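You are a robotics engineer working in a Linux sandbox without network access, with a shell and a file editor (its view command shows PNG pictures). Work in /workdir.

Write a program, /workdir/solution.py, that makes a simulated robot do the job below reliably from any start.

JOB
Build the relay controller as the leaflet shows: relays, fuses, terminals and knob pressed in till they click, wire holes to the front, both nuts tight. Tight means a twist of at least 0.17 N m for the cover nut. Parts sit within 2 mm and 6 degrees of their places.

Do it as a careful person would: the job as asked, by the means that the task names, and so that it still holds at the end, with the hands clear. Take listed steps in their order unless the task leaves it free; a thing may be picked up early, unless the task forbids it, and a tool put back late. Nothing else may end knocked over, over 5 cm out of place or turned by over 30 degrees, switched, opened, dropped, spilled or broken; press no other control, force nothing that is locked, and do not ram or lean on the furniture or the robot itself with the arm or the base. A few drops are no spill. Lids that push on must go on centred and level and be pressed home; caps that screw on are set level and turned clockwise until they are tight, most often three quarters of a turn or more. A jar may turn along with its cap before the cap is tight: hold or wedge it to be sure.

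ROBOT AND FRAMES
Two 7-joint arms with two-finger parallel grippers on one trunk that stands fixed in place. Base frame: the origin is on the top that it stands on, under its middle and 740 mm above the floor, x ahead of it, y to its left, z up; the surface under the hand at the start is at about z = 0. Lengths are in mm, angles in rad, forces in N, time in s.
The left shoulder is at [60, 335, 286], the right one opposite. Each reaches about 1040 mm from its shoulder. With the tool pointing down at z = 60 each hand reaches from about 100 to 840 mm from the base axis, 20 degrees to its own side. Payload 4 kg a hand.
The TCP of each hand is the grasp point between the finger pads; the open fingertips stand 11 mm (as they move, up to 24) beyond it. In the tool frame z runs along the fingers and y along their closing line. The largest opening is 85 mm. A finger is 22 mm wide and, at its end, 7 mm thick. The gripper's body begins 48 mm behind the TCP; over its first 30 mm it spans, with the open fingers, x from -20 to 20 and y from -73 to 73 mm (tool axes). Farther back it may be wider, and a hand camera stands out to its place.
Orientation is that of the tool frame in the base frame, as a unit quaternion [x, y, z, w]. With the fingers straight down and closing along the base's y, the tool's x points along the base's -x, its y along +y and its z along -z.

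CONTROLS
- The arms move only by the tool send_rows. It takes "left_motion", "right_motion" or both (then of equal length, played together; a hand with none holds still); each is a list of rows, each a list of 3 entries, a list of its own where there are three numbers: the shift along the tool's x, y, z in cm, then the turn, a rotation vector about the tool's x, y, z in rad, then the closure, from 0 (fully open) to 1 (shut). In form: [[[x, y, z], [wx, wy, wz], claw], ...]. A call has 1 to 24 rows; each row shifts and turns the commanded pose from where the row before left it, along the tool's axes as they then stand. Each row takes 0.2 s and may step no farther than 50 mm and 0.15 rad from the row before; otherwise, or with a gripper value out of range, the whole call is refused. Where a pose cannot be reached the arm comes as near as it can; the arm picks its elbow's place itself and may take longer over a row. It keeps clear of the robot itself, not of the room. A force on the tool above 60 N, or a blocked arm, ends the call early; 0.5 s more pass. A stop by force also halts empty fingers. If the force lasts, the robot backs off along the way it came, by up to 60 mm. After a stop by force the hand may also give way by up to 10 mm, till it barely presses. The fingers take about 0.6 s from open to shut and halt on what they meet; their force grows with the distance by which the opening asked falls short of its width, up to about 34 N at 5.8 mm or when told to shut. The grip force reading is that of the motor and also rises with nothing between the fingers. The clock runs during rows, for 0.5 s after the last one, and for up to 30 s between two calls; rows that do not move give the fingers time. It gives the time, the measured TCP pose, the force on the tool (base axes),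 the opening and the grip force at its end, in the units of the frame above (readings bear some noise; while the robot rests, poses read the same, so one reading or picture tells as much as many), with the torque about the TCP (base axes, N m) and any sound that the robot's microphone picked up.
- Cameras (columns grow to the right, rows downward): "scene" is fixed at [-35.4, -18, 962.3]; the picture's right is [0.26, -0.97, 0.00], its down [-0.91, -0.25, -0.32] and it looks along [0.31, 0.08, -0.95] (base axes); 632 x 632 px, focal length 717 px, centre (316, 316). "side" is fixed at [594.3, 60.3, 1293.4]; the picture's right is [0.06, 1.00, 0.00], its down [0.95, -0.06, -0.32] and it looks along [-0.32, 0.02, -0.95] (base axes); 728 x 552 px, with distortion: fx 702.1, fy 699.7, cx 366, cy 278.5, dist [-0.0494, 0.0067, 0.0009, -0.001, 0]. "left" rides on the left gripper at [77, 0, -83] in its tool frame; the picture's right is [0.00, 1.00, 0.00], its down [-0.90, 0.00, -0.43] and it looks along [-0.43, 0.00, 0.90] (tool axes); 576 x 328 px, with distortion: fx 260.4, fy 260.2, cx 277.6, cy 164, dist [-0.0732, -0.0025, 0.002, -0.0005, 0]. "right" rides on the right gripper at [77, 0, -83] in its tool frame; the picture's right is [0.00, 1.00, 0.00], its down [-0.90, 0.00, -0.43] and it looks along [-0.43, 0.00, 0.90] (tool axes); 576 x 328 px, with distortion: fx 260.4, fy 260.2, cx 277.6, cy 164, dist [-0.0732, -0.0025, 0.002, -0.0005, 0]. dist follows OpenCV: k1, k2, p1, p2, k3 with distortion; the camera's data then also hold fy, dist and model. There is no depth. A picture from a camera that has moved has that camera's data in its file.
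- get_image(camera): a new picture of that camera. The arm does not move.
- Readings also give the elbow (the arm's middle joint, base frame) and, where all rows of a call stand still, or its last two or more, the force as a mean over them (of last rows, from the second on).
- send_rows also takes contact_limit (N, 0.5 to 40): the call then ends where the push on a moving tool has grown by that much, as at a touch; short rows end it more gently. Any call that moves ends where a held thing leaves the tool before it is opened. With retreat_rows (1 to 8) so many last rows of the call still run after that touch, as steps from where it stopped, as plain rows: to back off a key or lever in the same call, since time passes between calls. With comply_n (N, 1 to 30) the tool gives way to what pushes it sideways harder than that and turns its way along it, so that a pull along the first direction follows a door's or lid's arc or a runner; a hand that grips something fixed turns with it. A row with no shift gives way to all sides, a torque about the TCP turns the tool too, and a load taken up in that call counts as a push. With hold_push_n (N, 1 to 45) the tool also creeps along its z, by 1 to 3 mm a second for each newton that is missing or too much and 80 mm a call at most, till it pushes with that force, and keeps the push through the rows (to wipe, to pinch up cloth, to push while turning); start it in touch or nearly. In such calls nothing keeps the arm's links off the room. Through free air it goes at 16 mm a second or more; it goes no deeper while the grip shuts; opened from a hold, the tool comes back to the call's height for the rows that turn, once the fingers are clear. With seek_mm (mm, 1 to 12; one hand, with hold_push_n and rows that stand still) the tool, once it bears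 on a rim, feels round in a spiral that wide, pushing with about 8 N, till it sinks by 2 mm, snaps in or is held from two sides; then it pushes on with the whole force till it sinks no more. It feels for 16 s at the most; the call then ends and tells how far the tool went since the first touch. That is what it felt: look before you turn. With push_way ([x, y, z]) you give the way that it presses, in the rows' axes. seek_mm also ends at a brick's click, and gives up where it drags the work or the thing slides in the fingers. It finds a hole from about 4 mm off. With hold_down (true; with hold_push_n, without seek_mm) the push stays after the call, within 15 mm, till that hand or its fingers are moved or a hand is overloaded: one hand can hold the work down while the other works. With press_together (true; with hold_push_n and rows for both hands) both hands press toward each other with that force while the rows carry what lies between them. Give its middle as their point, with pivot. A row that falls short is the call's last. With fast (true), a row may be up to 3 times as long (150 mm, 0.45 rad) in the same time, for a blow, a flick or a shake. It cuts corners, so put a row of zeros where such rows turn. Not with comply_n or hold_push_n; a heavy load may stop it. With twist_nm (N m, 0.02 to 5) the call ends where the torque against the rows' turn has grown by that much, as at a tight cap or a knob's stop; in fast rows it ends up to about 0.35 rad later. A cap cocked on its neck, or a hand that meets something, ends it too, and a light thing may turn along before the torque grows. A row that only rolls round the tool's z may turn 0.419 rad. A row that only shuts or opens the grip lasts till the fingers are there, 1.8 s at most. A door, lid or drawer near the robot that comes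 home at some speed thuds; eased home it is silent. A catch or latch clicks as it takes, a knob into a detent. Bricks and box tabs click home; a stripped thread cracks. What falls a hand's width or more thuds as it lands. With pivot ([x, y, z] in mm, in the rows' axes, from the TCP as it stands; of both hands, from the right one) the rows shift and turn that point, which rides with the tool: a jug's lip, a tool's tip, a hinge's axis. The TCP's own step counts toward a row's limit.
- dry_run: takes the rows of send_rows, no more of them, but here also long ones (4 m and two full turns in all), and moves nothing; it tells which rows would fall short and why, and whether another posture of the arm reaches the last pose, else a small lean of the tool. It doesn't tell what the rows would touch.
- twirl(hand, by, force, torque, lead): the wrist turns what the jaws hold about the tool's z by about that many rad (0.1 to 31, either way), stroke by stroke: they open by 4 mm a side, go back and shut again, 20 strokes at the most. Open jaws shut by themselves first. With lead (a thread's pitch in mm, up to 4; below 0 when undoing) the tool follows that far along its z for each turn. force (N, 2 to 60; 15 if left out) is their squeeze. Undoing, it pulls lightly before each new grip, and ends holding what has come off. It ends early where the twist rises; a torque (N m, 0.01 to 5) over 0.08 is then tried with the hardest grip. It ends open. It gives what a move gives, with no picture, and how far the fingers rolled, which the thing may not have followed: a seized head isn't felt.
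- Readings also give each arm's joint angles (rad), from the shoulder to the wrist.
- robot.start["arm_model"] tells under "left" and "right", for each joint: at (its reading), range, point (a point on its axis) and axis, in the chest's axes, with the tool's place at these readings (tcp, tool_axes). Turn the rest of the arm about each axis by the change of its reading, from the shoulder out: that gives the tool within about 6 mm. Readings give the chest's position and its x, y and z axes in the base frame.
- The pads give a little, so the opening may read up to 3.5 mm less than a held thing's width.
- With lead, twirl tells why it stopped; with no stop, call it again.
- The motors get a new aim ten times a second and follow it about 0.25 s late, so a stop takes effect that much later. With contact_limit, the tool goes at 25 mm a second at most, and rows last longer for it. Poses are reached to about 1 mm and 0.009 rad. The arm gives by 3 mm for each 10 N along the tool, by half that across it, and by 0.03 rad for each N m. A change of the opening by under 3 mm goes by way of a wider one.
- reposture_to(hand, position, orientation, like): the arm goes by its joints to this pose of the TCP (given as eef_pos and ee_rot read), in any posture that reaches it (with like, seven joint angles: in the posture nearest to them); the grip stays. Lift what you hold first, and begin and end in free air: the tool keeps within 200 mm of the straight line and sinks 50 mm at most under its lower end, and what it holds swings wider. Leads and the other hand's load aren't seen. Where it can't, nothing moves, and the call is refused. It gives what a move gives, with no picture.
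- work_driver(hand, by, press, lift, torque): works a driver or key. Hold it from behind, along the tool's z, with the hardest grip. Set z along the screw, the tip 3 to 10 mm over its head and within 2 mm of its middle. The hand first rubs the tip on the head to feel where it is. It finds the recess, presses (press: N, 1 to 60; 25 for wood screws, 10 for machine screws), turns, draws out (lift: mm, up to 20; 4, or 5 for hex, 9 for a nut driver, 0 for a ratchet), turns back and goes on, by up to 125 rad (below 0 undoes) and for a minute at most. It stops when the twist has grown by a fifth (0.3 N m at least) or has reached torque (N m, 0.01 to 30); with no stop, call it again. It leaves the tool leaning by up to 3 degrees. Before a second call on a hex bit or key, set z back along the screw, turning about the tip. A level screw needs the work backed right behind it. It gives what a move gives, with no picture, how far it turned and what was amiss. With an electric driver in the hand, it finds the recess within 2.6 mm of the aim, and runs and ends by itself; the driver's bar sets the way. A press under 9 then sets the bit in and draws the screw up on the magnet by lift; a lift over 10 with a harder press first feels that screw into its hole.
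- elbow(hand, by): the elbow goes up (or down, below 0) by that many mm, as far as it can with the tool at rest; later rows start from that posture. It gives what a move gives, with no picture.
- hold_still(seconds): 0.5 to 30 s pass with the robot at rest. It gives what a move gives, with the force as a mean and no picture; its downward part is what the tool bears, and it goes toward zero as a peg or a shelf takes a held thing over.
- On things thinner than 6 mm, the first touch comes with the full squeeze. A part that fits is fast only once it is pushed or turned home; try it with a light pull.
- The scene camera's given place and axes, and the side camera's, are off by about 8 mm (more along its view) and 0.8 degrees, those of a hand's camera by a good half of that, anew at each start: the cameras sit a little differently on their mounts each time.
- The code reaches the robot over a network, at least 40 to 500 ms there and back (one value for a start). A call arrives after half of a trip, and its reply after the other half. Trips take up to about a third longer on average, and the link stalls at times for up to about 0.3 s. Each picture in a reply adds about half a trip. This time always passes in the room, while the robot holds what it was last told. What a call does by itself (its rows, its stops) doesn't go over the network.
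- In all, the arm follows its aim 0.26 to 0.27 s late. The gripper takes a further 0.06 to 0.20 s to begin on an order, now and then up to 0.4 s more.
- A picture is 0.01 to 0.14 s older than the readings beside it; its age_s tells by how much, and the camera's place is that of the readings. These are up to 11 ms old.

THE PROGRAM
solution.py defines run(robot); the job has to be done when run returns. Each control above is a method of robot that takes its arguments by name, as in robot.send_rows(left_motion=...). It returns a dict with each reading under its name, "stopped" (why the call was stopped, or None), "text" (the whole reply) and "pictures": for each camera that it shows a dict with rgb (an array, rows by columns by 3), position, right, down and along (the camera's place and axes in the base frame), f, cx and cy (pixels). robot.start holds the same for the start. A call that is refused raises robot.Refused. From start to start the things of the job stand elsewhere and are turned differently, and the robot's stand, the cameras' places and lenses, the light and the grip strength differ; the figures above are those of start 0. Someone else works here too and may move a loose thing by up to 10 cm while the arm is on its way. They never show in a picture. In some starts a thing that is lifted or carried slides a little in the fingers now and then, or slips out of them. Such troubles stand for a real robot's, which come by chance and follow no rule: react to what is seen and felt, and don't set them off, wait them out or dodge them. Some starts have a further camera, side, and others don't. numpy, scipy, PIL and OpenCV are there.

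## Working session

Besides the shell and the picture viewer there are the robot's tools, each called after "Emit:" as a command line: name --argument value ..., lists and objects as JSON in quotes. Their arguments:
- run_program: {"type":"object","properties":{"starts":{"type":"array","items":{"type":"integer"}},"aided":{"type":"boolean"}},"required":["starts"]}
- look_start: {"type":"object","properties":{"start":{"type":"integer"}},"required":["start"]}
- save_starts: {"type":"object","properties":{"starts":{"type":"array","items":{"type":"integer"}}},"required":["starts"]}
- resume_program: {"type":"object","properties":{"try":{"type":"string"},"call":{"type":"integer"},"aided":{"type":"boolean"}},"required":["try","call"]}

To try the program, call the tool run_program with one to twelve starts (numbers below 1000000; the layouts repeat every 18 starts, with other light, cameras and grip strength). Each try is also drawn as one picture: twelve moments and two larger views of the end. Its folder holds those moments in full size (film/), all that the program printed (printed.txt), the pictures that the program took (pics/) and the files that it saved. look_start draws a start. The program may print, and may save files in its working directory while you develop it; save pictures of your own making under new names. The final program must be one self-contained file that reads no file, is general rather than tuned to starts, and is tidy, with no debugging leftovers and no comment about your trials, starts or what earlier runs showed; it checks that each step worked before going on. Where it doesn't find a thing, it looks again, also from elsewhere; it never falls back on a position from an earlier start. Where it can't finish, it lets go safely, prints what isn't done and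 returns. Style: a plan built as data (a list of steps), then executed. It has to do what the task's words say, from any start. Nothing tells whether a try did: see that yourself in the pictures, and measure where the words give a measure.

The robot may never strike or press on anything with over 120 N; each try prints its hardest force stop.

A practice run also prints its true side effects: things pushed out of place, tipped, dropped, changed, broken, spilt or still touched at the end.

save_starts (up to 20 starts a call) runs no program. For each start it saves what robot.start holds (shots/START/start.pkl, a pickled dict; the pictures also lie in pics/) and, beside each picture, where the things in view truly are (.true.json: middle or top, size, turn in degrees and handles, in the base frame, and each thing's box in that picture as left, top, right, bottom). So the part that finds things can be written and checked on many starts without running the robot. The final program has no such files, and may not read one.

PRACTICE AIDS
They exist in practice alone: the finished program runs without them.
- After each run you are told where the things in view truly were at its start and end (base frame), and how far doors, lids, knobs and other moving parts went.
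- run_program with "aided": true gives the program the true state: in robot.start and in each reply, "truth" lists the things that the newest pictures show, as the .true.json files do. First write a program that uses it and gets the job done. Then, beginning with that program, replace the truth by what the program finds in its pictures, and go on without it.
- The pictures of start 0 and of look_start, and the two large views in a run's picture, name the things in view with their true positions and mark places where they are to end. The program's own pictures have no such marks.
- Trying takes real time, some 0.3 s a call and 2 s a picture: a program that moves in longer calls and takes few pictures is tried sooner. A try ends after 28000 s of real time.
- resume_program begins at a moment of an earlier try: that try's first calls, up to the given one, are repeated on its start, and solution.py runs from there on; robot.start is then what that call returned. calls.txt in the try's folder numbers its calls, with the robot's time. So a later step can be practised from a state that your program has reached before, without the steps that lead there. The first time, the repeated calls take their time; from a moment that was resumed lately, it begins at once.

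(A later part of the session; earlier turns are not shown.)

Emit:
run_program --starts '[38,39,41,42,43,44,45,46]'

```text
start 38: the program ran to its end; ended at 151 s after 71 calls; force stops 0; side effects: none; picture: runs/014_start38/film.png
truly, at the start (base frame, mm): spacer middle [410.0, -25.0, 14.0], turned 78.0 degrees; spacer middle [178.0, -167.0, 6.0], turned 143.0 degrees; spacer middle [471.0, -343.0, 6.0], turned 89.0 degrees; spacer middle [283.0, 82.0, 14.0], turned -29.0 degrees; controller board middle [205.0, 240.0, 41.0], turned -175.0 degrees; controller cover middle [396.0, 185.0, 37.0], turned -90.0 degrees; plug-in relay middle [410.0, -185.0, 26.0], turned -90.0 degrees; plug-in relay middle [410.0, -245.0, 26.0], turned -90.0 degrees; plug-in relay middle [410.0, -305.0, 26.0], turned -90.0 degrees; green terminal middle [290.0, -185.0, 25.0], turned -90.0 degrees; green terminal middle [290.0, -245.0, 25.0], turned -90.0 degrees; supply terminal middle [290.0, -305.0, 25.0], turned -90.0 degrees; red fuse middle [350.0, -185.0, 24.0], turned -90.0 degrees; blue fuse middle [350.0, -245.0, 24.0], turned -90.0 degrees; cover nut middle [229.0, 83.0, 15.0], turned 44.0 degrees; cover nut middle [240.0, -64.0, 15.0], turned -90.0 degrees
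truly, at the end (base frame, mm): spacer middle [410.0, -25.0, 14.0], turned 78.0 degrees; spacer middle [178.0, -167.0, 6.0], turned 143.0 degrees; spacer middle [471.0, -343.0, 6.0], turned 89.0 degrees; spacer middle [283.0, 82.0, 14.0], turned -29.0 degrees; controller board middle [205.0, 240.0, 41.0], turned -175.0 degrees; controller cover middle [396.0, 185.0, 37.0], turned -90.0 degrees; plug-in relay middle [410.0, -185.0, 26.0], turned -90.0 degrees; plug-in relay middle [410.0, -245.0, 26.0], turned -90.0 degrees; plug-in relay middle [410.0, -305.0, 26.0], turned -90.0 degrees; green terminal middle [290.0, -185.0, 25.0], turned -90.0 degrees; green terminal middle [290.0, -245.0, 25.0], turned -90.0 degrees; supply terminal middle [290.0, -305.0, 25.0], turned -90.0 degrees; red fuse middle [350.0, -185.0, 24.0], turned -90.0 degrees; blue fuse middle [350.0, -245.0, 24.0], turned -90.0 degrees; cover nut middle [229.0, 83.0, 15.0], turned 44.0 degrees; cover nut middle [240.0, -64.0, 15.0], turned -90.0 degrees

start 39: the program ran to its end; ended at 155 s after 68 calls; force stops 0; side effects: none; picture: runs/014_start39/film.png
truly, at the start (base frame, mm): spacer middle [479.0, 100.0, 6.0], turned 61.0 degrees; spacer middle [208.0, -97.0, 6.0], turned 101.0 degrees; spacer middle [162.0, 240.0, 6.0], turned -68.0 degrees; spacer middle [227.0, -69.0, 14.0], turned -176.0 degrees; controller board middle [231.0, 372.0, 41.0], turned -144.0 degrees; controller cover middle [410.0, 355.0, 37.0], turned -114.0 degrees; plug-in relay middle [410.0, -85.0, 26.0], turned -90.0 degrees; plug-in relay middle [410.0, -145.0, 26.0], turned -90.0 degrees; plug-in relay middle [410.0, -205.0, 26.0], turned -90.0 degrees; green terminal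 middle [290.0, -85.0, 25.0], turned -90.0 degrees; green terminal middle [290.0, -145.0, 25.0], turned -90.0 degrees; supply terminal middle [290.0, -205.0, 25.0], turned -90.0 degrees; red fuse middle [350.0, -85.0, 24.0], turned -90.0 degrees; blue fuse middle [350.0, -145.0, 24.0], turned -90.0 degrees; cover nut middle [240.0, 104.0, 15.0], turned -90.0 degrees; cover nut middle [240.0, 36.0, 15.0], turned -90.0 degrees
truly, at the end (base frame, mm): spacer middle [479.0, 100.0, 6.0], turned 61.0 degrees; spacer middle [208.0, -97.0, 6.0], turned 101.0 degrees; spacer middle [162.0, 240.0, 6.0], turned -68.0 degrees; spacer middle [227.0, -69.0, 14.0], turned -176.0 degrees; controller board middle [231.0, 372.0, 41.0], turned -144.0 degrees; controller cover middle [410.0, 355.0, 37.0], turned -114.0 degrees; plug-in relay middle [410.0, -85.0, 26.0], turned -90.0 degrees; plug-in relay middle [410.0, -145.0, 26.0], turned -90.0 degrees; plug-in relay middle [410.0, -205.0, 26.0], turned -90.0 degrees; green terminal middle [290.0, -85.0, 25.0], turned -90.0 degrees; green terminal middle [290.0, -145.0, 25.0], turned -90.0 degrees; supply terminal middle [290.0, -205.0, 25.0], turned -90.0 degrees; red fuse middle [350.0, -85.0, 24.0], turned -90.0 degrees; blue fuse middle [350.0, -145.0, 24.0], turned -90.0 degrees; cover nut middle [240.0, 104.0, 15.0], turned -90.0 degrees; cover nut middle [240.0, 36.0, 15.0], turned -90.0 degrees

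start 41: the program ran to its end; ended at 131 s after 68 calls; force stops 0; side effects: none; picture: runs/014_start41/film.png
truly, at the start (base frame, mm): spacer middle [204.0, -21.0, 6.0], turned -22.0 degrees; spacer middle [280.0, 216.0, 14.0], turned -109.0 degrees; spacer middle [240.0, -57.0, 14.0], turned 84.0 degrees; spacer middle [160.0, -103.0, 6.0], turned -73.0 degrees; controller board middle [204.0, 361.0, 39.0], turned -89.0 degrees; controller cover middle [424.0, 282.0, 37.0], turned -84.0 degrees; plug-in relay middle [410.0, -85.0, 26.0], turned -90.0 degrees; plug-in relay middle [410.0, -145.0, 26.0], turned -90.0 degrees; plug-in relay middle [410.0, -205.0, 26.0], turned -90.0 degrees; green terminal middle [290.0, -85.0, 25.0], turned -90.0 degrees; green terminal middle [290.0, -145.0, 25.0], turned -90.0 degrees; supply terminal middle [290.0, -205.0, 25.0], turned -90.0 degrees; red fuse middle [350.0, -85.0, 24.0], turned -90.0 degrees; blue fuse middle [353.0, -135.0, 19.0], turned 13.0 degrees; cover nut middle [240.0, 104.0, 15.0], turned -90.0 degrees; cover nut middle [240.0, 36.0, 15.0], turned -90.0 degrees
truly, at the end (base frame, mm): spacer middle [204.0, -21.0, 6.0], turned -22.0 degrees; spacer middle [280.0, 216.0, 14.0], turned -109.0 degrees; spacer middle [240.0, -57.0, 14.0], turned 84.0 degrees; spacer middle [160.0, -103.0, 6.0], turned -73.0 degrees; controller board middle [204.0, 361.0, 39.0], turned -89.0 degrees; controller cover middle [424.0, 282.0, 37.0], turned -84.0 degrees; plug-in relay middle [410.0, -85.0, 26.0], turned -90.0 degrees; plug-in relay middle [410.0, -145.0, 26.0], turned -90.0 degrees; plug-in relay middle [410.0, -205.0, 26.0], turned -90.0 degrees; green terminal middle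 [290.0, -85.0, 25.0], turned -90.0 degrees; green terminal middle [290.0, -145.0, 25.0], turned -90.0 degrees; supply terminal middle [290.0, -205.0, 25.0], turned -90.0 degrees; red fuse middle [350.0, -85.0, 24.0], turned -90.0 degrees; blue fuse middle [353.0, -135.0, 19.0], turned 13.0 degrees; cover nut middle [240.0, 104.0, 15.0], turned -90.0 degrees; cover nut middle [240.0, 36.0, 15.0], turned -90.0 degrees

start 42: the program ran to its end; ended at 165 s after 71 calls; force stops 0; side effects: none; picture: runs/014_start42/film.png
truly, at the start (base frame, mm): spacer middle [310.0, 199.0, 14.0], turned 150.0 degrees; spacer middle [155.0, -125.0, 6.0], turned -154.0 degrees; spacer middle [179.0, 81.0, 6.0], turned -109.0 degrees; spacer middle [269.0, -395.0, 6.0], turned 83.0 degrees; controller board middle [182.0, 196.0, 37.0], turned 125.0 degrees; controller cover middle [418.0, 225.0, 37.0], turned -85.0 degrees; plug-in relay middle [410.0, -185.0, 26.0], turned -90.0 degrees; plug-in relay middle [410.0, -245.0, 26.0], turned -90.0 degrees; plug-in relay middle [410.0, -305.0, 26.0], turned -90.0 degrees; green terminal middle [290.0, -185.0, 25.0], turned -90.0 degrees; green terminal middle [290.0, -245.0, 25.0], turned -90.0 degrees; supply terminal middle [290.0, -305.0, 25.0], turned -90.0 degrees; red fuse middle [350.0, -185.0, 24.0], turned -90.0 degrees; blue fuse middle [350.0, -245.0, 24.0], turned -90.0 degrees; cover nut middle [232.0, 73.0, 15.0], turned 15.0 degrees; cover nut middle [224.0, -83.0, 15.0], turned 118.0 degrees
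truly, at the end (base frame, mm): spacer middle [310.0, 199.0, 14.0], turned 150.0 degrees; spacer middle [155.0, -125.0, 6.0], turned -154.0 degrees; spacer middle [179.0, 81.0, 6.0], turned -109.0 degrees; spacer middle [269.0, -395.0, 6.0], turned 83.0 degrees; controller board middle [182.0, 196.0, 37.0], turned 125.0 degrees; controller cover middle [418.0, 225.0, 37.0], turned -85.0 degrees; plug-in relay middle [410.0, -185.0, 26.0], turned -90.0 degrees; plug-in relay middle [410.0, -245.0, 26.0], turned -90.0 degrees; plug-in relay middle [410.0, -305.0, 26.0], turned -90.0 degrees; green terminal middle [290.0, -185.0, 25.0], turned -90.0 degrees; green terminal middle [290.0, -245.0, 25.0], turned -90.0 degrees; supply terminal middle [290.0, -305.0, 25.0], turned -90.0 degrees; red fuse middle [350.0, -185.0, 24.0], turned -90.0 degrees; blue fuse middle [350.0, -245.0, 24.0], turned -90.0 degrees; cover nut middle [232.0, 73.0, 15.0], turned 15.0 degrees; cover nut middle [224.0, -83.0, 15.0], turned 118.0 degrees

start 43: the program ran to its end; ended at 146 s after 68 calls; force stops 0; side effects: none; picture: runs/014_start43/film.png
truly, at the start (base frame, mm): spacer middle [463.0, -104.0, 14.0], turned 90.0 degrees; spacer middle [449.0, -149.0, 14.0], turned 167.0 degrees; spacer middle [221.0, 90.0, 14.0], turned 61.0 degrees; spacer middle [486.0, 7.0, 6.0], turned -9.0 degrees; controller board middle [249.0, 427.0, 45.0], turned -12.0 degrees; controller cover middle [396.0, 385.0, 37.0], turned -90.0 degrees; plug-in relay middle [410.0, 15.0, 26.0], turned -90.0 degrees; plug-in relay middle [410.0, -45.0, 26.0], turned -90.0 degrees; plug-in relay middle [410.0, -105.0, 26.0], turned -90.0 degrees; green terminal middle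 [290.0, 15.0, 25.0], turned -90.0 degrees; green terminal middle [290.0, -45.0, 25.0], turned -90.0 degrees; supply terminal middle [290.0, -105.0, 25.0], turned -90.0 degrees; red fuse middle [350.0, 15.0, 24.0], turned -90.0 degrees; blue fuse middle [350.0, -45.0, 24.0], turned -90.0 degrees; cover nut middle [244.0, 137.0, 15.0], turned 1.0 degrees; cover nut middle [243.0, 43.0, 15.0], turned 66.0 degrees
truly, at the end (base frame, mm): spacer middle [463.0, -104.0, 14.0], turned 90.0 degrees; spacer middle [449.0, -149.0, 14.0], turned 167.0 degrees; spacer middle [221.0, 90.0, 14.0], turned 61.0 degrees; spacer middle [486.0, 7.0, 6.0], turned -9.0 degrees; controller board middle [249.0, 427.0, 45.0], turned -12.0 degrees; controller cover middle [396.0, 385.0, 37.0], turned -90.0 degrees; plug-in relay middle [410.0, 15.0, 26.0], turned -90.0 degrees; plug-in relay middle [410.0, -45.0, 26.0], turned -90.0 degrees; plug-in relay middle [410.0, -105.0, 26.0], turned -90.0 degrees; green terminal middle [290.0, 15.0, 25.0], turned -90.0 degrees; green terminal middle [290.0, -45.0, 25.0], turned -90.0 degrees; supply terminal middle [290.0, -105.0, 25.0], turned -90.0 degrees; red fuse middle [350.0, 15.0, 24.0], turned -90.0 degrees; blue fuse middle [350.0, -45.0, 24.0], turned -90.0 degrees; cover nut middle [244.0, 137.0, 15.0], turned 1.0 degrees; cover nut middle [243.0, 43.0, 15.0], turned 66.0 degrees

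start 44: the program ran to its end; ended at 160 s after 71 calls; force stops 0; side effects: none; picture: runs/014_start44/film.png
truly, at the start (base frame, mm): spacer middle [308.0, 199.0, 14.0], turned 102.0 degrees; spacer middle [474.0, 147.0, 6.0], turned -26.0 degrees; spacer middle [201.0, -162.0, 6.0], turned -26.0 degrees; spacer middle [378.0, -404.0, 6.0], turned 145.0 degrees; controller board middle [187.0, 122.0, 37.0], turned -74.0 degrees; controller cover middle [396.0, 185.0, 37.0], turned -90.0 degrees; plug-in relay middle [410.0, -185.0, 26.0], turned -90.0 degrees; plug-in relay middle [410.0, -245.0, 26.0], turned -90.0 degrees; plug-in relay middle [410.0, -305.0, 26.0], turned -90.0 degrees; green terminal middle [290.0, -185.0, 25.0], turned -90.0 degrees; green terminal middle [290.0, -245.0, 25.0], turned -90.0 degrees; supply terminal middle [290.0, -305.0, 25.0], turned -90.0 degrees; red fuse middle [350.0, -185.0, 24.0], turned -90.0 degrees; blue fuse middle [350.0, -245.0, 24.0], turned -90.0 degrees; cover nut middle [240.0, 4.0, 15.0], turned -90.0 degrees; cover nut middle [240.0, -64.0, 15.0], turned -90.0 degrees
truly, at the end (base frame, mm): spacer middle [308.0, 199.0, 14.0], turned 102.0 degrees; spacer middle [474.0, 147.0, 6.0], turned -26.0 degrees; spacer middle [201.0, -162.0, 6.0], turned -26.0 degrees; spacer middle [378.0, -404.0, 6.0], turned 145.0 degrees; controller board middle [187.0, 122.0, 37.0], turned -74.0 degrees; controller cover middle [396.0, 185.0, 37.0], turned -90.0 degrees; plug-in relay middle [410.0, -185.0, 26.0], turned -90.0 degrees; plug-in relay middle [410.0, -245.0, 26.0], turned -90.0 degrees; plug-in relay middle [410.0, -305.0, 26.0], turned -90.0 degrees; green terminal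 middle [290.0, -185.0, 25.0], turned -90.0 degrees; green terminal middle [290.0, -245.0, 25.0], turned -90.0 degrees; supply terminal middle [290.0, -305.0, 25.0], turned -90.0 degrees; red fuse middle [350.0, -185.0, 24.0], turned -90.0 degrees; blue fuse middle [350.0, -245.0, 24.0], turned -90.0 degrees; cover nut middle [240.0, 4.0, 15.0], turned -90.0 degrees; cover nut middle [240.0, -64.0, 15.0], turned -90.0 degrees

start 45: the program ran to its end; ended at 150 s after 70 calls; force stops 0; side effects: none; picture: runs/014_start45/film.png
truly, at the start (base frame, mm): spacer middle [479.0, -170.0, 6.0], turned -31.0 degrees; spacer middle [479.0, 156.0, 6.0], turned 31.0 degrees; spacer middle [208.0, -168.0, 6.0], turned -90.0 degrees; spacer middle [298.0, 87.0, 14.0], turned -124.0 degrees; controller board middle [200.0, 168.0, 39.0], turned 143.0 degrees; controller cover middle [396.0, 185.0, 37.0], turned -90.0 degrees; plug-in relay middle [410.0, -185.0, 26.0], turned -90.0 degrees; plug-in relay middle [410.0, -245.0, 26.0], turned -90.0 degrees; plug-in relay middle [410.0, -305.0, 26.0], turned -90.0 degrees; green terminal middle [290.0, -185.0, 25.0], turned -90.0 degrees; green terminal middle [290.0, -245.0, 25.0], turned -90.0 degrees; supply terminal middle [290.0, -305.0, 25.0], turned -90.0 degrees; red fuse middle [350.0, -185.0, 24.0], turned -90.0 degrees; blue fuse middle [350.0, -245.0, 24.0], turned -90.0 degrees; cover nut middle [240.0, 4.0, 15.0], turned -90.0 degrees; cover nut middle [240.0, -64.0, 15.0], turned -90.0 degrees
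truly, at the end (base frame, mm): spacer middle [479.0, -170.0, 6.0], turned -31.0 degrees; spacer middle [208.0, -168.0, 6.0], turned -90.0 degrees; spacer middle [298.0, 87.0, 14.0], turned -124.0 degrees; controller board middle [200.0, 168.0, 39.0], turned 143.0 degrees; controller cover middle [396.0, 185.0, 37.0], turned -90.0 degrees; plug-in relay middle [410.0, -185.0, 26.0], turned -90.0 degrees; plug-in relay middle [410.0, -245.0, 26.0], turned -90.0 degrees; plug-in relay middle [410.0, -305.0, 26.0], turned -90.0 degrees; green terminal middle [290.0, -185.0, 25.0], turned -90.0 degrees; green terminal middle [290.0, -245.0, 25.0], turned -90.0 degrees; supply terminal middle [290.0, -305.0, 25.0], turned -90.0 degrees; red fuse middle [350.0, -185.0, 24.0], turned -90.0 degrees; blue fuse middle [350.0, -245.0, 24.0], turned -90.0 degrees; cover nut middle [240.0, 4.0, 15.0], turned -90.0 degrees; cover nut middle [240.0, -64.0, 15.0], turned -90.0 degrees; knob middle [366.0, -314.0, 23.0], turned 174.0 degrees

start 46: the program ran to its end; ended at 143 s after 68 calls; force stops 0; side effects: none; picture: runs/014_start46/film.png
truly, at the start (base frame, mm): spacer middle [455.0, 269.0, 14.0], turned 40.0 degrees; spacer middle [208.0, -36.0, 6.0], turned 90.0 degrees; spacer middle [547.0, -180.0, 6.0], turned 92.0 degrees; spacer middle [475.0, -181.0, 6.0], turned 89.0 degrees; controller board middle [239.0, 311.0, 43.0], turned -175.0 degrees; controller cover middle [406.0, 383.0, 37.0], turned -104.0 degrees; plug-in relay middle [410.0, -85.0, 26.0], turned -90.0 degrees; plug-in relay middle [410.0, -145.0, 26.0], turned -90.0 degrees; plug-in relay middle [410.0, -205.0, 26.0], turned -90.0 degrees; green terminal middle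 [290.0, -85.0, 25.0], turned -90.0 degrees; green terminal middle [290.0, -145.0, 25.0], turned -90.0 degrees; supply terminal middle [290.0, -205.0, 25.0], turned -90.0 degrees; red fuse middle [350.0, -85.0, 24.0], turned -90.0 degrees; blue fuse middle [350.0, -145.0, 24.0], turned -90.0 degrees; cover nut middle [240.0, 104.0, 15.0], turned -90.0 degrees; cover nut middle [221.0, 54.0, 15.0], turned -138.0 degrees
truly, at the end (base frame, mm): spacer middle [455.0, 269.0, 14.0], turned 40.0 degrees; spacer middle [208.0, -36.0, 6.0], turned 90.0 degrees; spacer middle [547.0, -180.0, 6.0], turned 92.0 degrees; spacer middle [475.0, -181.0, 6.0], turned 89.0 degrees; controller board middle [239.0, 311.0, 43.0], turned -175.0 degrees; controller cover middle [406.0, 383.0, 37.0], turned -104.0 degrees; plug-in relay middle [410.0, -85.0, 26.0], turned -90.0 degrees; plug-in relay middle [410.0, -145.0, 26.0], turned -90.0 degrees; plug-in relay middle [410.0, -205.0, 26.0], turned -90.0 degrees; green terminal middle [290.0, -85.0, 25.0], turned -90.0 degrees; green terminal middle [290.0, -145.0, 25.0], turned -90.0 degrees; supply terminal middle [290.0, -205.0, 25.0], turned -90.0 degrees; red fuse middle [350.0, -85.0, 24.0], turned -90.0 degrees; blue fuse middle [350.0, -145.0, 24.0], turned -90.0 degrees; cover nut middle [240.0, 104.0, 15.0], turned -90.0 degrees; cover nut middle [221.0, 54.0, 15.0], turned -138.0 degrees
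```

```bash
cd /workdir; ls; ls src runs; wc -l src/*.py; cat build.sh res.sh; cat /tmp/main.py; cat /tmp/main_s.py
```

```text
__pycache__
build.sh
dev.py
dims2.py
dims3.py
dims4.py
explore_base.py
lib.py
mont.py
pics
res.sh
runs
shots
show.sh
solution.py
src
start0
survey_dims.py
t.py
t2.py
tmp
truth_tab.py
runs:
002_start4
003_start0
004_start15
005_start4
005_start5
006_start18
006_start19
006_start20
006_start21
006_start22
006_start23
006_start24
006_start25
006_start26
007_start0
008_start7
009_start7
010_start0
011_start0
012_start36
012_start40
013_start37
014_start38
014_start39
014_start41
014_start42
014_start43
014_start44
014_start45
014_start46

src:
a_geometry.py
b_models.py
c_vision.py
d_scene.py
e_hand.py
f_grips.py
g_plan.py
h_job.py
v0.py
x_debug.py
  101 src/a_geometry.py
  222 src/b_models.py
  278 src/c_vision.py
  279 src/d_scene.py
  198 src/e_hand.py
   99 src/f_grips.py
   18 src/g_plan.py
  257 src/h_job.py
  104 src/v0.py
   41 src/x_debug.py
 1597 total
#!/bin/bash
# build.sh [main]  -> solution.py with debug hooks ; build.sh final -> clean
cd /workdir
if [ "$1" = final ]; then cat src/[a-t]_*.py | grep -v '# DBG$' > solution.py
else cat src/[a-t]_*.py src/x_debug.py ${1:-/tmp/main.py} > solution.py; fi
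python3 -m py_compile solution.py && wc -l solution.py
#!/bin/bash
# res.sh RUN STEP [STOP]  -> builds a resuming solution.py, prints the call number
cd /workdir; d=$(ls -d runs/$1* | head -1)
python3 - <<PY
s=open('/tmp/main.py').read().replace('STATE = None','STATE = %r'%open('$d/state_%02d.b64'%$2).read()).replace('STOP = 99','STOP = ${3:-99}')
open('/tmp/main_r.py','w').write(s)
PY
./build.sh /tmp/main_r.py; grep "^STATE $2 " $d/log.txt

STATE = None
STOP = 99

def run(robot):
    job = Job(robot)
    try:
        first = 0
        if STATE: first = load_state(job, STATE)
        else: job.survey()
        for i, step in list(enumerate(PLAN))[first:STOP]:
            save_state(job, i); log('=====', i, step)
            job.carry_out(step)
        for h in job.hands: h.park()
    except Exception:
        log(traceback.format_exc())
    dump(job)


def run(robot):
    job = Job(robot)
    try:
        job.survey(); save_state(job, 0)
        if abs(robot.start['left_eef_pos'][0] * 10) % 3 < 1 or True:
            h = job.hands[0]
            job.go(h, frame((300, 60, 130), downward(rad(90))))
            rng = np.random.default_rng(int(robot.start['left_eef_pos'][0] * 10))
            D = []
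            ax = rng.integers(3)
            for s in [1] * 6 + [-1] * 12 + [1] * 6:
                h.shift(0.4 * s * np.eye(3)[ax]); D.append((ax, h.aim, h.pose, h.read('joint angles')))
            pickle.dump(D, open('steps.pkl', 'wb'))
    except Exception:
        log(traceback.format_exc())
    dump(job)
```

```bash
cd /workdir; cat src/a_geometry.py src/b_models.py
```

```text
import copy
from collections import namedtuple
from functools import cached_property, lru_cache

import cv2
import numpy as np
from scipy.spatial import ConvexHull, cKDTree
from scipy.spatial.transform import Rotation

# ---------------------------------------------------------------- geometry

X, Y, Z = np.eye(3)
inv = np.linalg.inv
norm = np.linalg.norm
rad = np.radians


class Trouble(Exception):
    """An attempt at a step has failed; the step may be tried again."""


def unit(v):
    return v / np.sqrt((v * v).sum(-1, keepdims=True) + 1e-18)


def turn(vector):
    return Rotation.from_rotvec(vector).as_matrix()


def turn_vector(R):
    return Rotation.from_matrix(R[:3, :3]).as_rotvec()


def frame(position=(0, 0, 0), R=np.eye(3)):
    T = np.eye(4)
    T[:3, :3] = R
    T[:3, 3] = position
    return T


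def level(position, yaw):
    return frame(position, turn(yaw * Z))


def shifted(T, by):
    T = T.copy()
    T[:3, 3] += by
    return T


def apply(T, points):
    return np.asarray(points, float) @ T[:3, :3].T + T[:3, 3]


def yaw_of(T):
    return np.arctan2(T[1, 0] - T[0, 1], T[0, 0] + T[1, 1])


def tilt_of(T):
    return np.arccos(np.clip(T[2, 2], -1, 1))


def gap(A, B):
    """Distance and angle between two poses."""
    return norm(A[:3, 3] - B[:3, 3]), norm(turn_vector(A[:3, :3].T @ B[:3, :3]))


def swing(a, b):
    """The least rotation that takes direction a to direction b."""
    axis = np.cross(a, b)
    return turn(unit(axis) * np.arctan2(norm(axis), a @ b))


def downward(yaw, lean=0.0):
    """Tool pointing down; at yaw 0 its camera is on the robot's side. Lean lifts the camera."""
    return turn(yaw * Z) @ turn((np.pi + lean) * Y)



def between(A, B, pace, extra=0.0):
    """Poses from A to B, a row apart. The tool turns about the vertical the short way plus extra."""
    spin = yaw_of(B[:3, :3] @ A[:3, :3].T) + extra
    rest = turn_vector(turn(-spin * Z) @ B[:3, :3] @ A[:3, :3].T)
    way = B[:3, 3] - A[:3, 3]
    n = int(np.ceil(max(norm(way) / pace, (abs(spin) + norm(rest)) / 0.145, 1)))
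    return [frame(A[:3, 3] + k * way, turn(k * spin * Z) @ turn(k * rest) @ A[:3, :3]) for k in np.arange(1, n + 1) / n]


def skin(solids, step):
    """Points about a step apart all over the surface of convex solids."""
    points = []
    for solid in solids:
        for triangle in solid[ConvexHull(solid).simplices]:
            first = norm(np.roll(triangle, 1, 0) - np.roll(triangle, -1, 0), axis=1).argmin()
            a, b, c = np.roll(triangle, -first, 0)
            u, v = np.meshgrid(*(np.linspace(0, 1, int(length / step) + 2)
                                 for length in (max(norm(b - a), norm(c - a)), norm(c - b))))
            points.append(a + np.outer(u, b - a) + np.outer(u * v, c - b))
    points = np.vstack(points)
    thinned = points[np.unique(np.round(points / step).astype(int), axis=0, return_index=True)[1]]
    return np.vstack([thinned, *solids])

# ---------------------------------------------------------------- models of the parts
# A part's frame: origin under the middle of its body, x to the controller's back, z up.


class Shape:
    """The edges that a thing shows in pictures, and the boxes and upright rods that it fills."""

    def __init__(self, step=1.5):
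        self.step = step
        self.edges = np.zeros((0, 13))  # point, direction, normals of both faces, drawn on one face
        self.boxes, self.rods = [], []

    def line(self, a, b, face, other, drawn=False):
        a, b = np.array(a, float), np.array(b, float)
        length = norm(b - a)
        n = max(1, int((length - 1) / self.step))
        shares = (0.5 + (np.arange(n) + 0.5) / n * (length - 1)) / length
        rows = [[*(a + k * (b - a)), *unit(b - a), *face, *other, drawn] for k in shares]
        self.edges = np.vstack([self.edges, rows])
        return self

    def patch(self, middle, u, v):
        """A rectangle on a face, given by its two half sides; u x v points out of the face."""
        middle = np.array(middle, float)
        for a, b in ((u, v), (-u, v), (v, u), (-v, u)):
            self.line(middle + a - b, middle + a + b, unit(np.cross(u, v)), unit(a), True)
        return self

    def ring(self, x, y, radius, z, face=Z, drawn=True):
        n = int(np.clip(2 * np.pi * radius / self.step, 8, 36))
        outs = [np.array([np.cos(a), np.sin(a), 0]) for a in np.arange(n) * 2 * np.pi / n]
        rows = [[*(radius * o + (x, y, z)), *np.cross(Z, o), *face, *o, drawn] for o in outs]
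        self.edges = np.vstack([self.edges, rows])
        return self

    def box(self, x, y, dx, dy, low, high, foot=True):
        self.boxes.append([[x - dx / 2, y - dy / 2, low], [x + dx / 2, y + dy / 2, high]])
        half_x, half_y = dx / 2 * X, dy / 2 * Y
        for a, b in ((half_x, half_y), (half_y, -half_x), (-half_x, -half_y), (-half_y, half_x)):
            m = a + (x, y, 0)
            self.line(m - b + high * Z, m + b + high * Z, Z, unit(a))
            if foot:
                self.line(m - b + low * Z, m + b + low * Z, -Z, unit(a))
            if foot and high - low > 5:
                self.line(m + b + low * Z, m + b + high * Z, unit(a), unit(b))
        return self

    def rod(self, x, y, radius, low, high):
        self.rods.append([x, y, radius, low, high])
        return self.ring(x, y, radius, high, Z, False).ring(x, y, radius, low, -Z, False)

    def blades(self, places):
        for x, y in places:
            for face in (X, -X):
                for side in (Y, -Y):
                    self.line(side + (x, y, -4), side + (x, y, 0), face, side, True)
        return self

    def joined(self, other, at, edges=True):
        """This shape with another one standing at a place in it."""
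        both = Shape(self.step)
        moved = other.edges + np.r_[at, np.zeros(10)]
        both.edges = np.vstack([self.edges, moved]) if edges else self.edges
        both.boxes = self.boxes + [np.add(box, at) for box in other.boxes]
        both.rods = self.rods + [np.add(rod, [at[0], at[1], 0, at[2], at[2]]) for rod in other.rods]
        return both

    def hulls(self):
        """The corner points of each solid."""
        around = np.arange(12) * np.pi / 6
        return [corners(*box) for box in self.boxes] + [
            np.array([(x + r * np.cos(a), y + r * np.sin(a), z) for a in around for z in (low, high)])
            for x, y, r, low, high in self.rods]

    def hides(self, eye, points):
        ways = unit(eye - points)
        ways[abs(ways) < 1e-9] = 1e-9
        hidden = np.zeros(len(points), bool)
        for low, high in self.boxes:
            a, b = (np.add(low, 0.05) - points) / ways, (np.add(high, -0.05) - points) / ways
            hidden |= np.maximum(a, b).min(1) > np.maximum(np.minimum(a, b).max(1), 0) + 0.1
        flat = (ways[:, :2] ** 2).sum(1)
        for x, y, r, low, high in self.rods:
            off = points[:, :2] - (x, y)
            mid = -(off * ways[:, :2]).sum(1) / flat
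            half = np.sqrt(np.maximum(mid ** 2 - ((off ** 2).sum(1) - (r - 0.05) ** 2) / flat, 0))
            a, b = (low + 0.05 - points[:, 2]) / ways[:, 2], (high - 0.05 - points[:, 2]) / ways[:, 2]
            enter = np.maximum(np.maximum(mid - half, np.minimum(a, b)), 0)
            hidden |= np.minimum(mid + half, np.maximum(a, b)) > enter + 0.1
        return hidden

    def seen_from(self, eye):
        """Visible edge points, their directions and, on the outline, the outward direction."""
        rows = [self.edges]
        for x, y, r, low, high in self.rods:
            towards = np.arctan2(eye[1] - y, eye[0] - x)
            angle = np.arccos(r / max(np.hypot(eye[0] - x, eye[1] - y), r))
            heights = np.arange(low + 1, high - 0.5, self.step)
            for c, s in ((np.cos(a), np.sin(a)) for a in (towards + angle, towards - angle)):
                row = [x + r * c, y + r * s, 0, 0, 0, 1, np.cos(towards), np.sin(towards), 0, c, s, 0, 2]
                rows.append(row + np.outer(heights, np.arange(13) == 2))
        rows = np.vstack(rows)
        sight = unit(eye - rows[:, :3])
        a, b, drawn = (sight * rows[:, 6:9]).sum(1), (sight * rows[:, 9:12]).sum(1), rows[:, 12]
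        near, far = np.maximum(a, b), np.minimum(a, b)
        shown = np.where(drawn > 0, a > 0.15, (near > 0.15) & ((far < 0) | (far > 0.2)))
        shown &= ~self.hides(eye, rows[:, :3])
        outline = (drawn == 2) | ((drawn == 0) & (far < 0))
        across = np.cross(rows[:, 3:6], sight)
        side = np.sign((across * (rows[:, 9:12] + (drawn == 0)[:, None] * rows[:, 6:9])).sum(1))
        return rows[shown, :3], rows[shown, 3:6], (across * (side * outline)[:, None])[shown]


def corners(low, high):
    return np.array([(x, y, z) for x in (low[0], high[0]) for y in (low[1], high[1]) for z in (low[2], high[2])])


PINS = [(36, 52), (36, -52), (-36, 62), (-36, -62)]
STUDS = [(0, 68), (0, -68)]
SHAFT = (0, -38)
PIN_TOP, STUD_TOP, SHAFT_TOP, SOCKET_TOP = 19.0, 69.0, 57.0, 9.0
SOCKETS = {"relay": [(0, -9), (0, 18), (0, 45)], "blue fuse": [(36, -30)], "red fuse": [(36, 0)],
           "green terminal": [(-35, -26), (-35, 26)], "supply terminal": [(35, 30)]}
SIZES = {"spacer": (12, 12, 12), "nut": (24, 24, 14), "knob": (20.8, 20.8, 16.3), "relay": (16, 20, 29),
         "blue fuse": (9, 20, 25), "red fuse": (9, 20, 25), "green terminal": (14, 28, 26),
         "supply terminal": (14, 16.5, 26), "board": (92, 148, 9), "cover": (104, 160, 58)}
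WIRE_HOLES = {"green terminal": (-9.75, -3.25, 3.25, 9.75), "supply terminal": (-3.6, 3.6)}
ROUND = ("spacer", "nut", "knob")


def plate_shape():
    shape = Shape(2.5).box(0, 0, 116, 174, -8, 0, foot=False)
    shape.line((-54, -30, 0), (-54, 30, 0), Z, X, True)
    for x, y in PINS:
        shape.rod(x, y, 2.4, 0, PIN_TOP)
    for x, y in STUDS:
        shape.rod(x, y, 2.9, 0, STUD_TOP)
    return shape


def board_shape():
    """The board's origin is on its upper face."""
    shape = Shape(2.5).box(0, 0, 92, 148, -1.6, 0, foot=False)
    for places, radius in ((PINS, 2.85), (STUDS, 3.5)):
        for x, y in places:
            shape.ring(x, y, radius, 0)
    for kind, places in SOCKETS.items():
        dx, dy, _ = SIZES[kind]
        for x, y in places:
            shape.box(x, y, dx + 4.7, dy + 4.7, 0, SOCKET_TOP)
    return shape.box(*SHAFT, 14, 14, 0, 12).rod(*SHAFT, 3, 12, SHAFT_TOP)


def cover_shape():
    shape = Shape(3.0).box(0, 0, 104, 160, 0, 28.5).box(0, 0, 45, 160, 28.5, 58)
    shape.patch((0, 16, 58), 15 * X, 33 * Y).ring(*SHAFT, 4, 58)
    for x, y in STUDS:
        shape.ring(x, y, 3.5, 58)
    for kind, places in SOCKETS.items():
        dx, dy, _ = SIZES[kind]
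        for x, y in places if kind != "relay" else ():
            shape.patch((x, y, 28.5), (dx / 2 + 1.5) * X, (dy / 2 + 1.5) * Y)
    return shape


def small_shape(kind):
    dx, dy, dz = SIZES[kind]
    if kind in ROUND:
        shape = Shape().rod(0, 0, dx / 2, 0, dz).ring(0, 0, 7.2 if kind == "knob" else 3, dz)
        return shape.ring(0, 0, 3, 0, -Z)
    shape = Shape().box(0, 0, dx, dy, 0, dz)
    for y in WIRE_HOLES.get(kind, ()):
        shape.patch((-dx / 2, y, 19), 2.4 * Z, 1.9 * Y).ring(1.5, y, 2.1, dz)
    rows = {"relay": (-5, 0, 5), "green terminal": (-7.7, -2.6, 2.6, 7.7), "supply terminal": (-2.6, 2.6)}
    return shape.blades([(x, y) for x in ((-3, 3) if kind == "relay" else (0,)) for y in rows.get(kind, (-5, 5))])


SHAPES = {kind: small_shape(kind) for kind in SIZES if kind not in ("board", "cover")}
SHAPES.update(plate=plate_shape(), board=board_shape(), cover=cover_shape())


@lru_cache(None)
def assembly(fitted, shown=None):
    """The plate with the fitted parts, given as (kind, place); only the shown kinds keep their edges."""
    shape = Shape()
    for kind, place in (("plate", (0, 0, 0)),) + fitted:
        shape = shape.joined(SHAPES[kind], place, shown is None or kind in shown)
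    return shape


def fingertip(opening):
    """How far the fingertips stand beyond the TCP."""
    return np.sqrt(57.15 ** 2 - (opening / 2 - 5) ** 2) - 33.15


def gripper_solids(opening):
    """The corner points of the convex pieces of a gripper and its wrist, in the tool frame."""
    tip, inner = fingertip(opening), opening / 2
    outlines = [(11, [(inner, tip), (inner + 7.3, tip), (inner + 7.3, tip - 38), (inner, tip - 38)]),
                (11, [(inner + 7, tip - 6.5), (inner + 12.5, tip - 6.5), (inner + 12.5, tip - 40), (inner + 7, tip - 40)]),
                (14, [(inner + 1, tip - 38), (inner + 13, tip - 39), (inner + 30, tip - 44), (inner + 31, tip - 55)]),
                (19, [(inner + 1, tip - 42), (inner + 14, tip - 42), (20, -80), (7, -80)]),
                (19, [(inner + 20, tip - 47), (inner + 31, tip - 47), (68, -68), (68, -92), (50, -88)])]
    solids = [np.array([(x, s * y, z) for x in (-half, half) for y, z in outline])
              for half, outline in outlines for s in (1, -1)]
    return solids + [corners((-20, -36, -80), (20, 36, -48)), corners((-40, -42, -150), (40, 42, -80)),
                     corners((-58, -20, -125), (-38, 20, -78)), corners((38, -17, -120), (98, 17, -80)),
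                     corners((-48, -48, -360), (48, 48, -150))]


@lru_cache(None)
def gripper_skin(opening):
    """Surface points of the fingers, and of the rest of the gripper."""
    solids = gripper_solids(opening)
    return skin(solids[:10], 3), np.vstack([skin(solids[10:-1], 8), skin(solids[-1:], 20)])


@lru_cache(None)
def shape_skin(shape, step):
    return skin(shape.hulls(), step)
```

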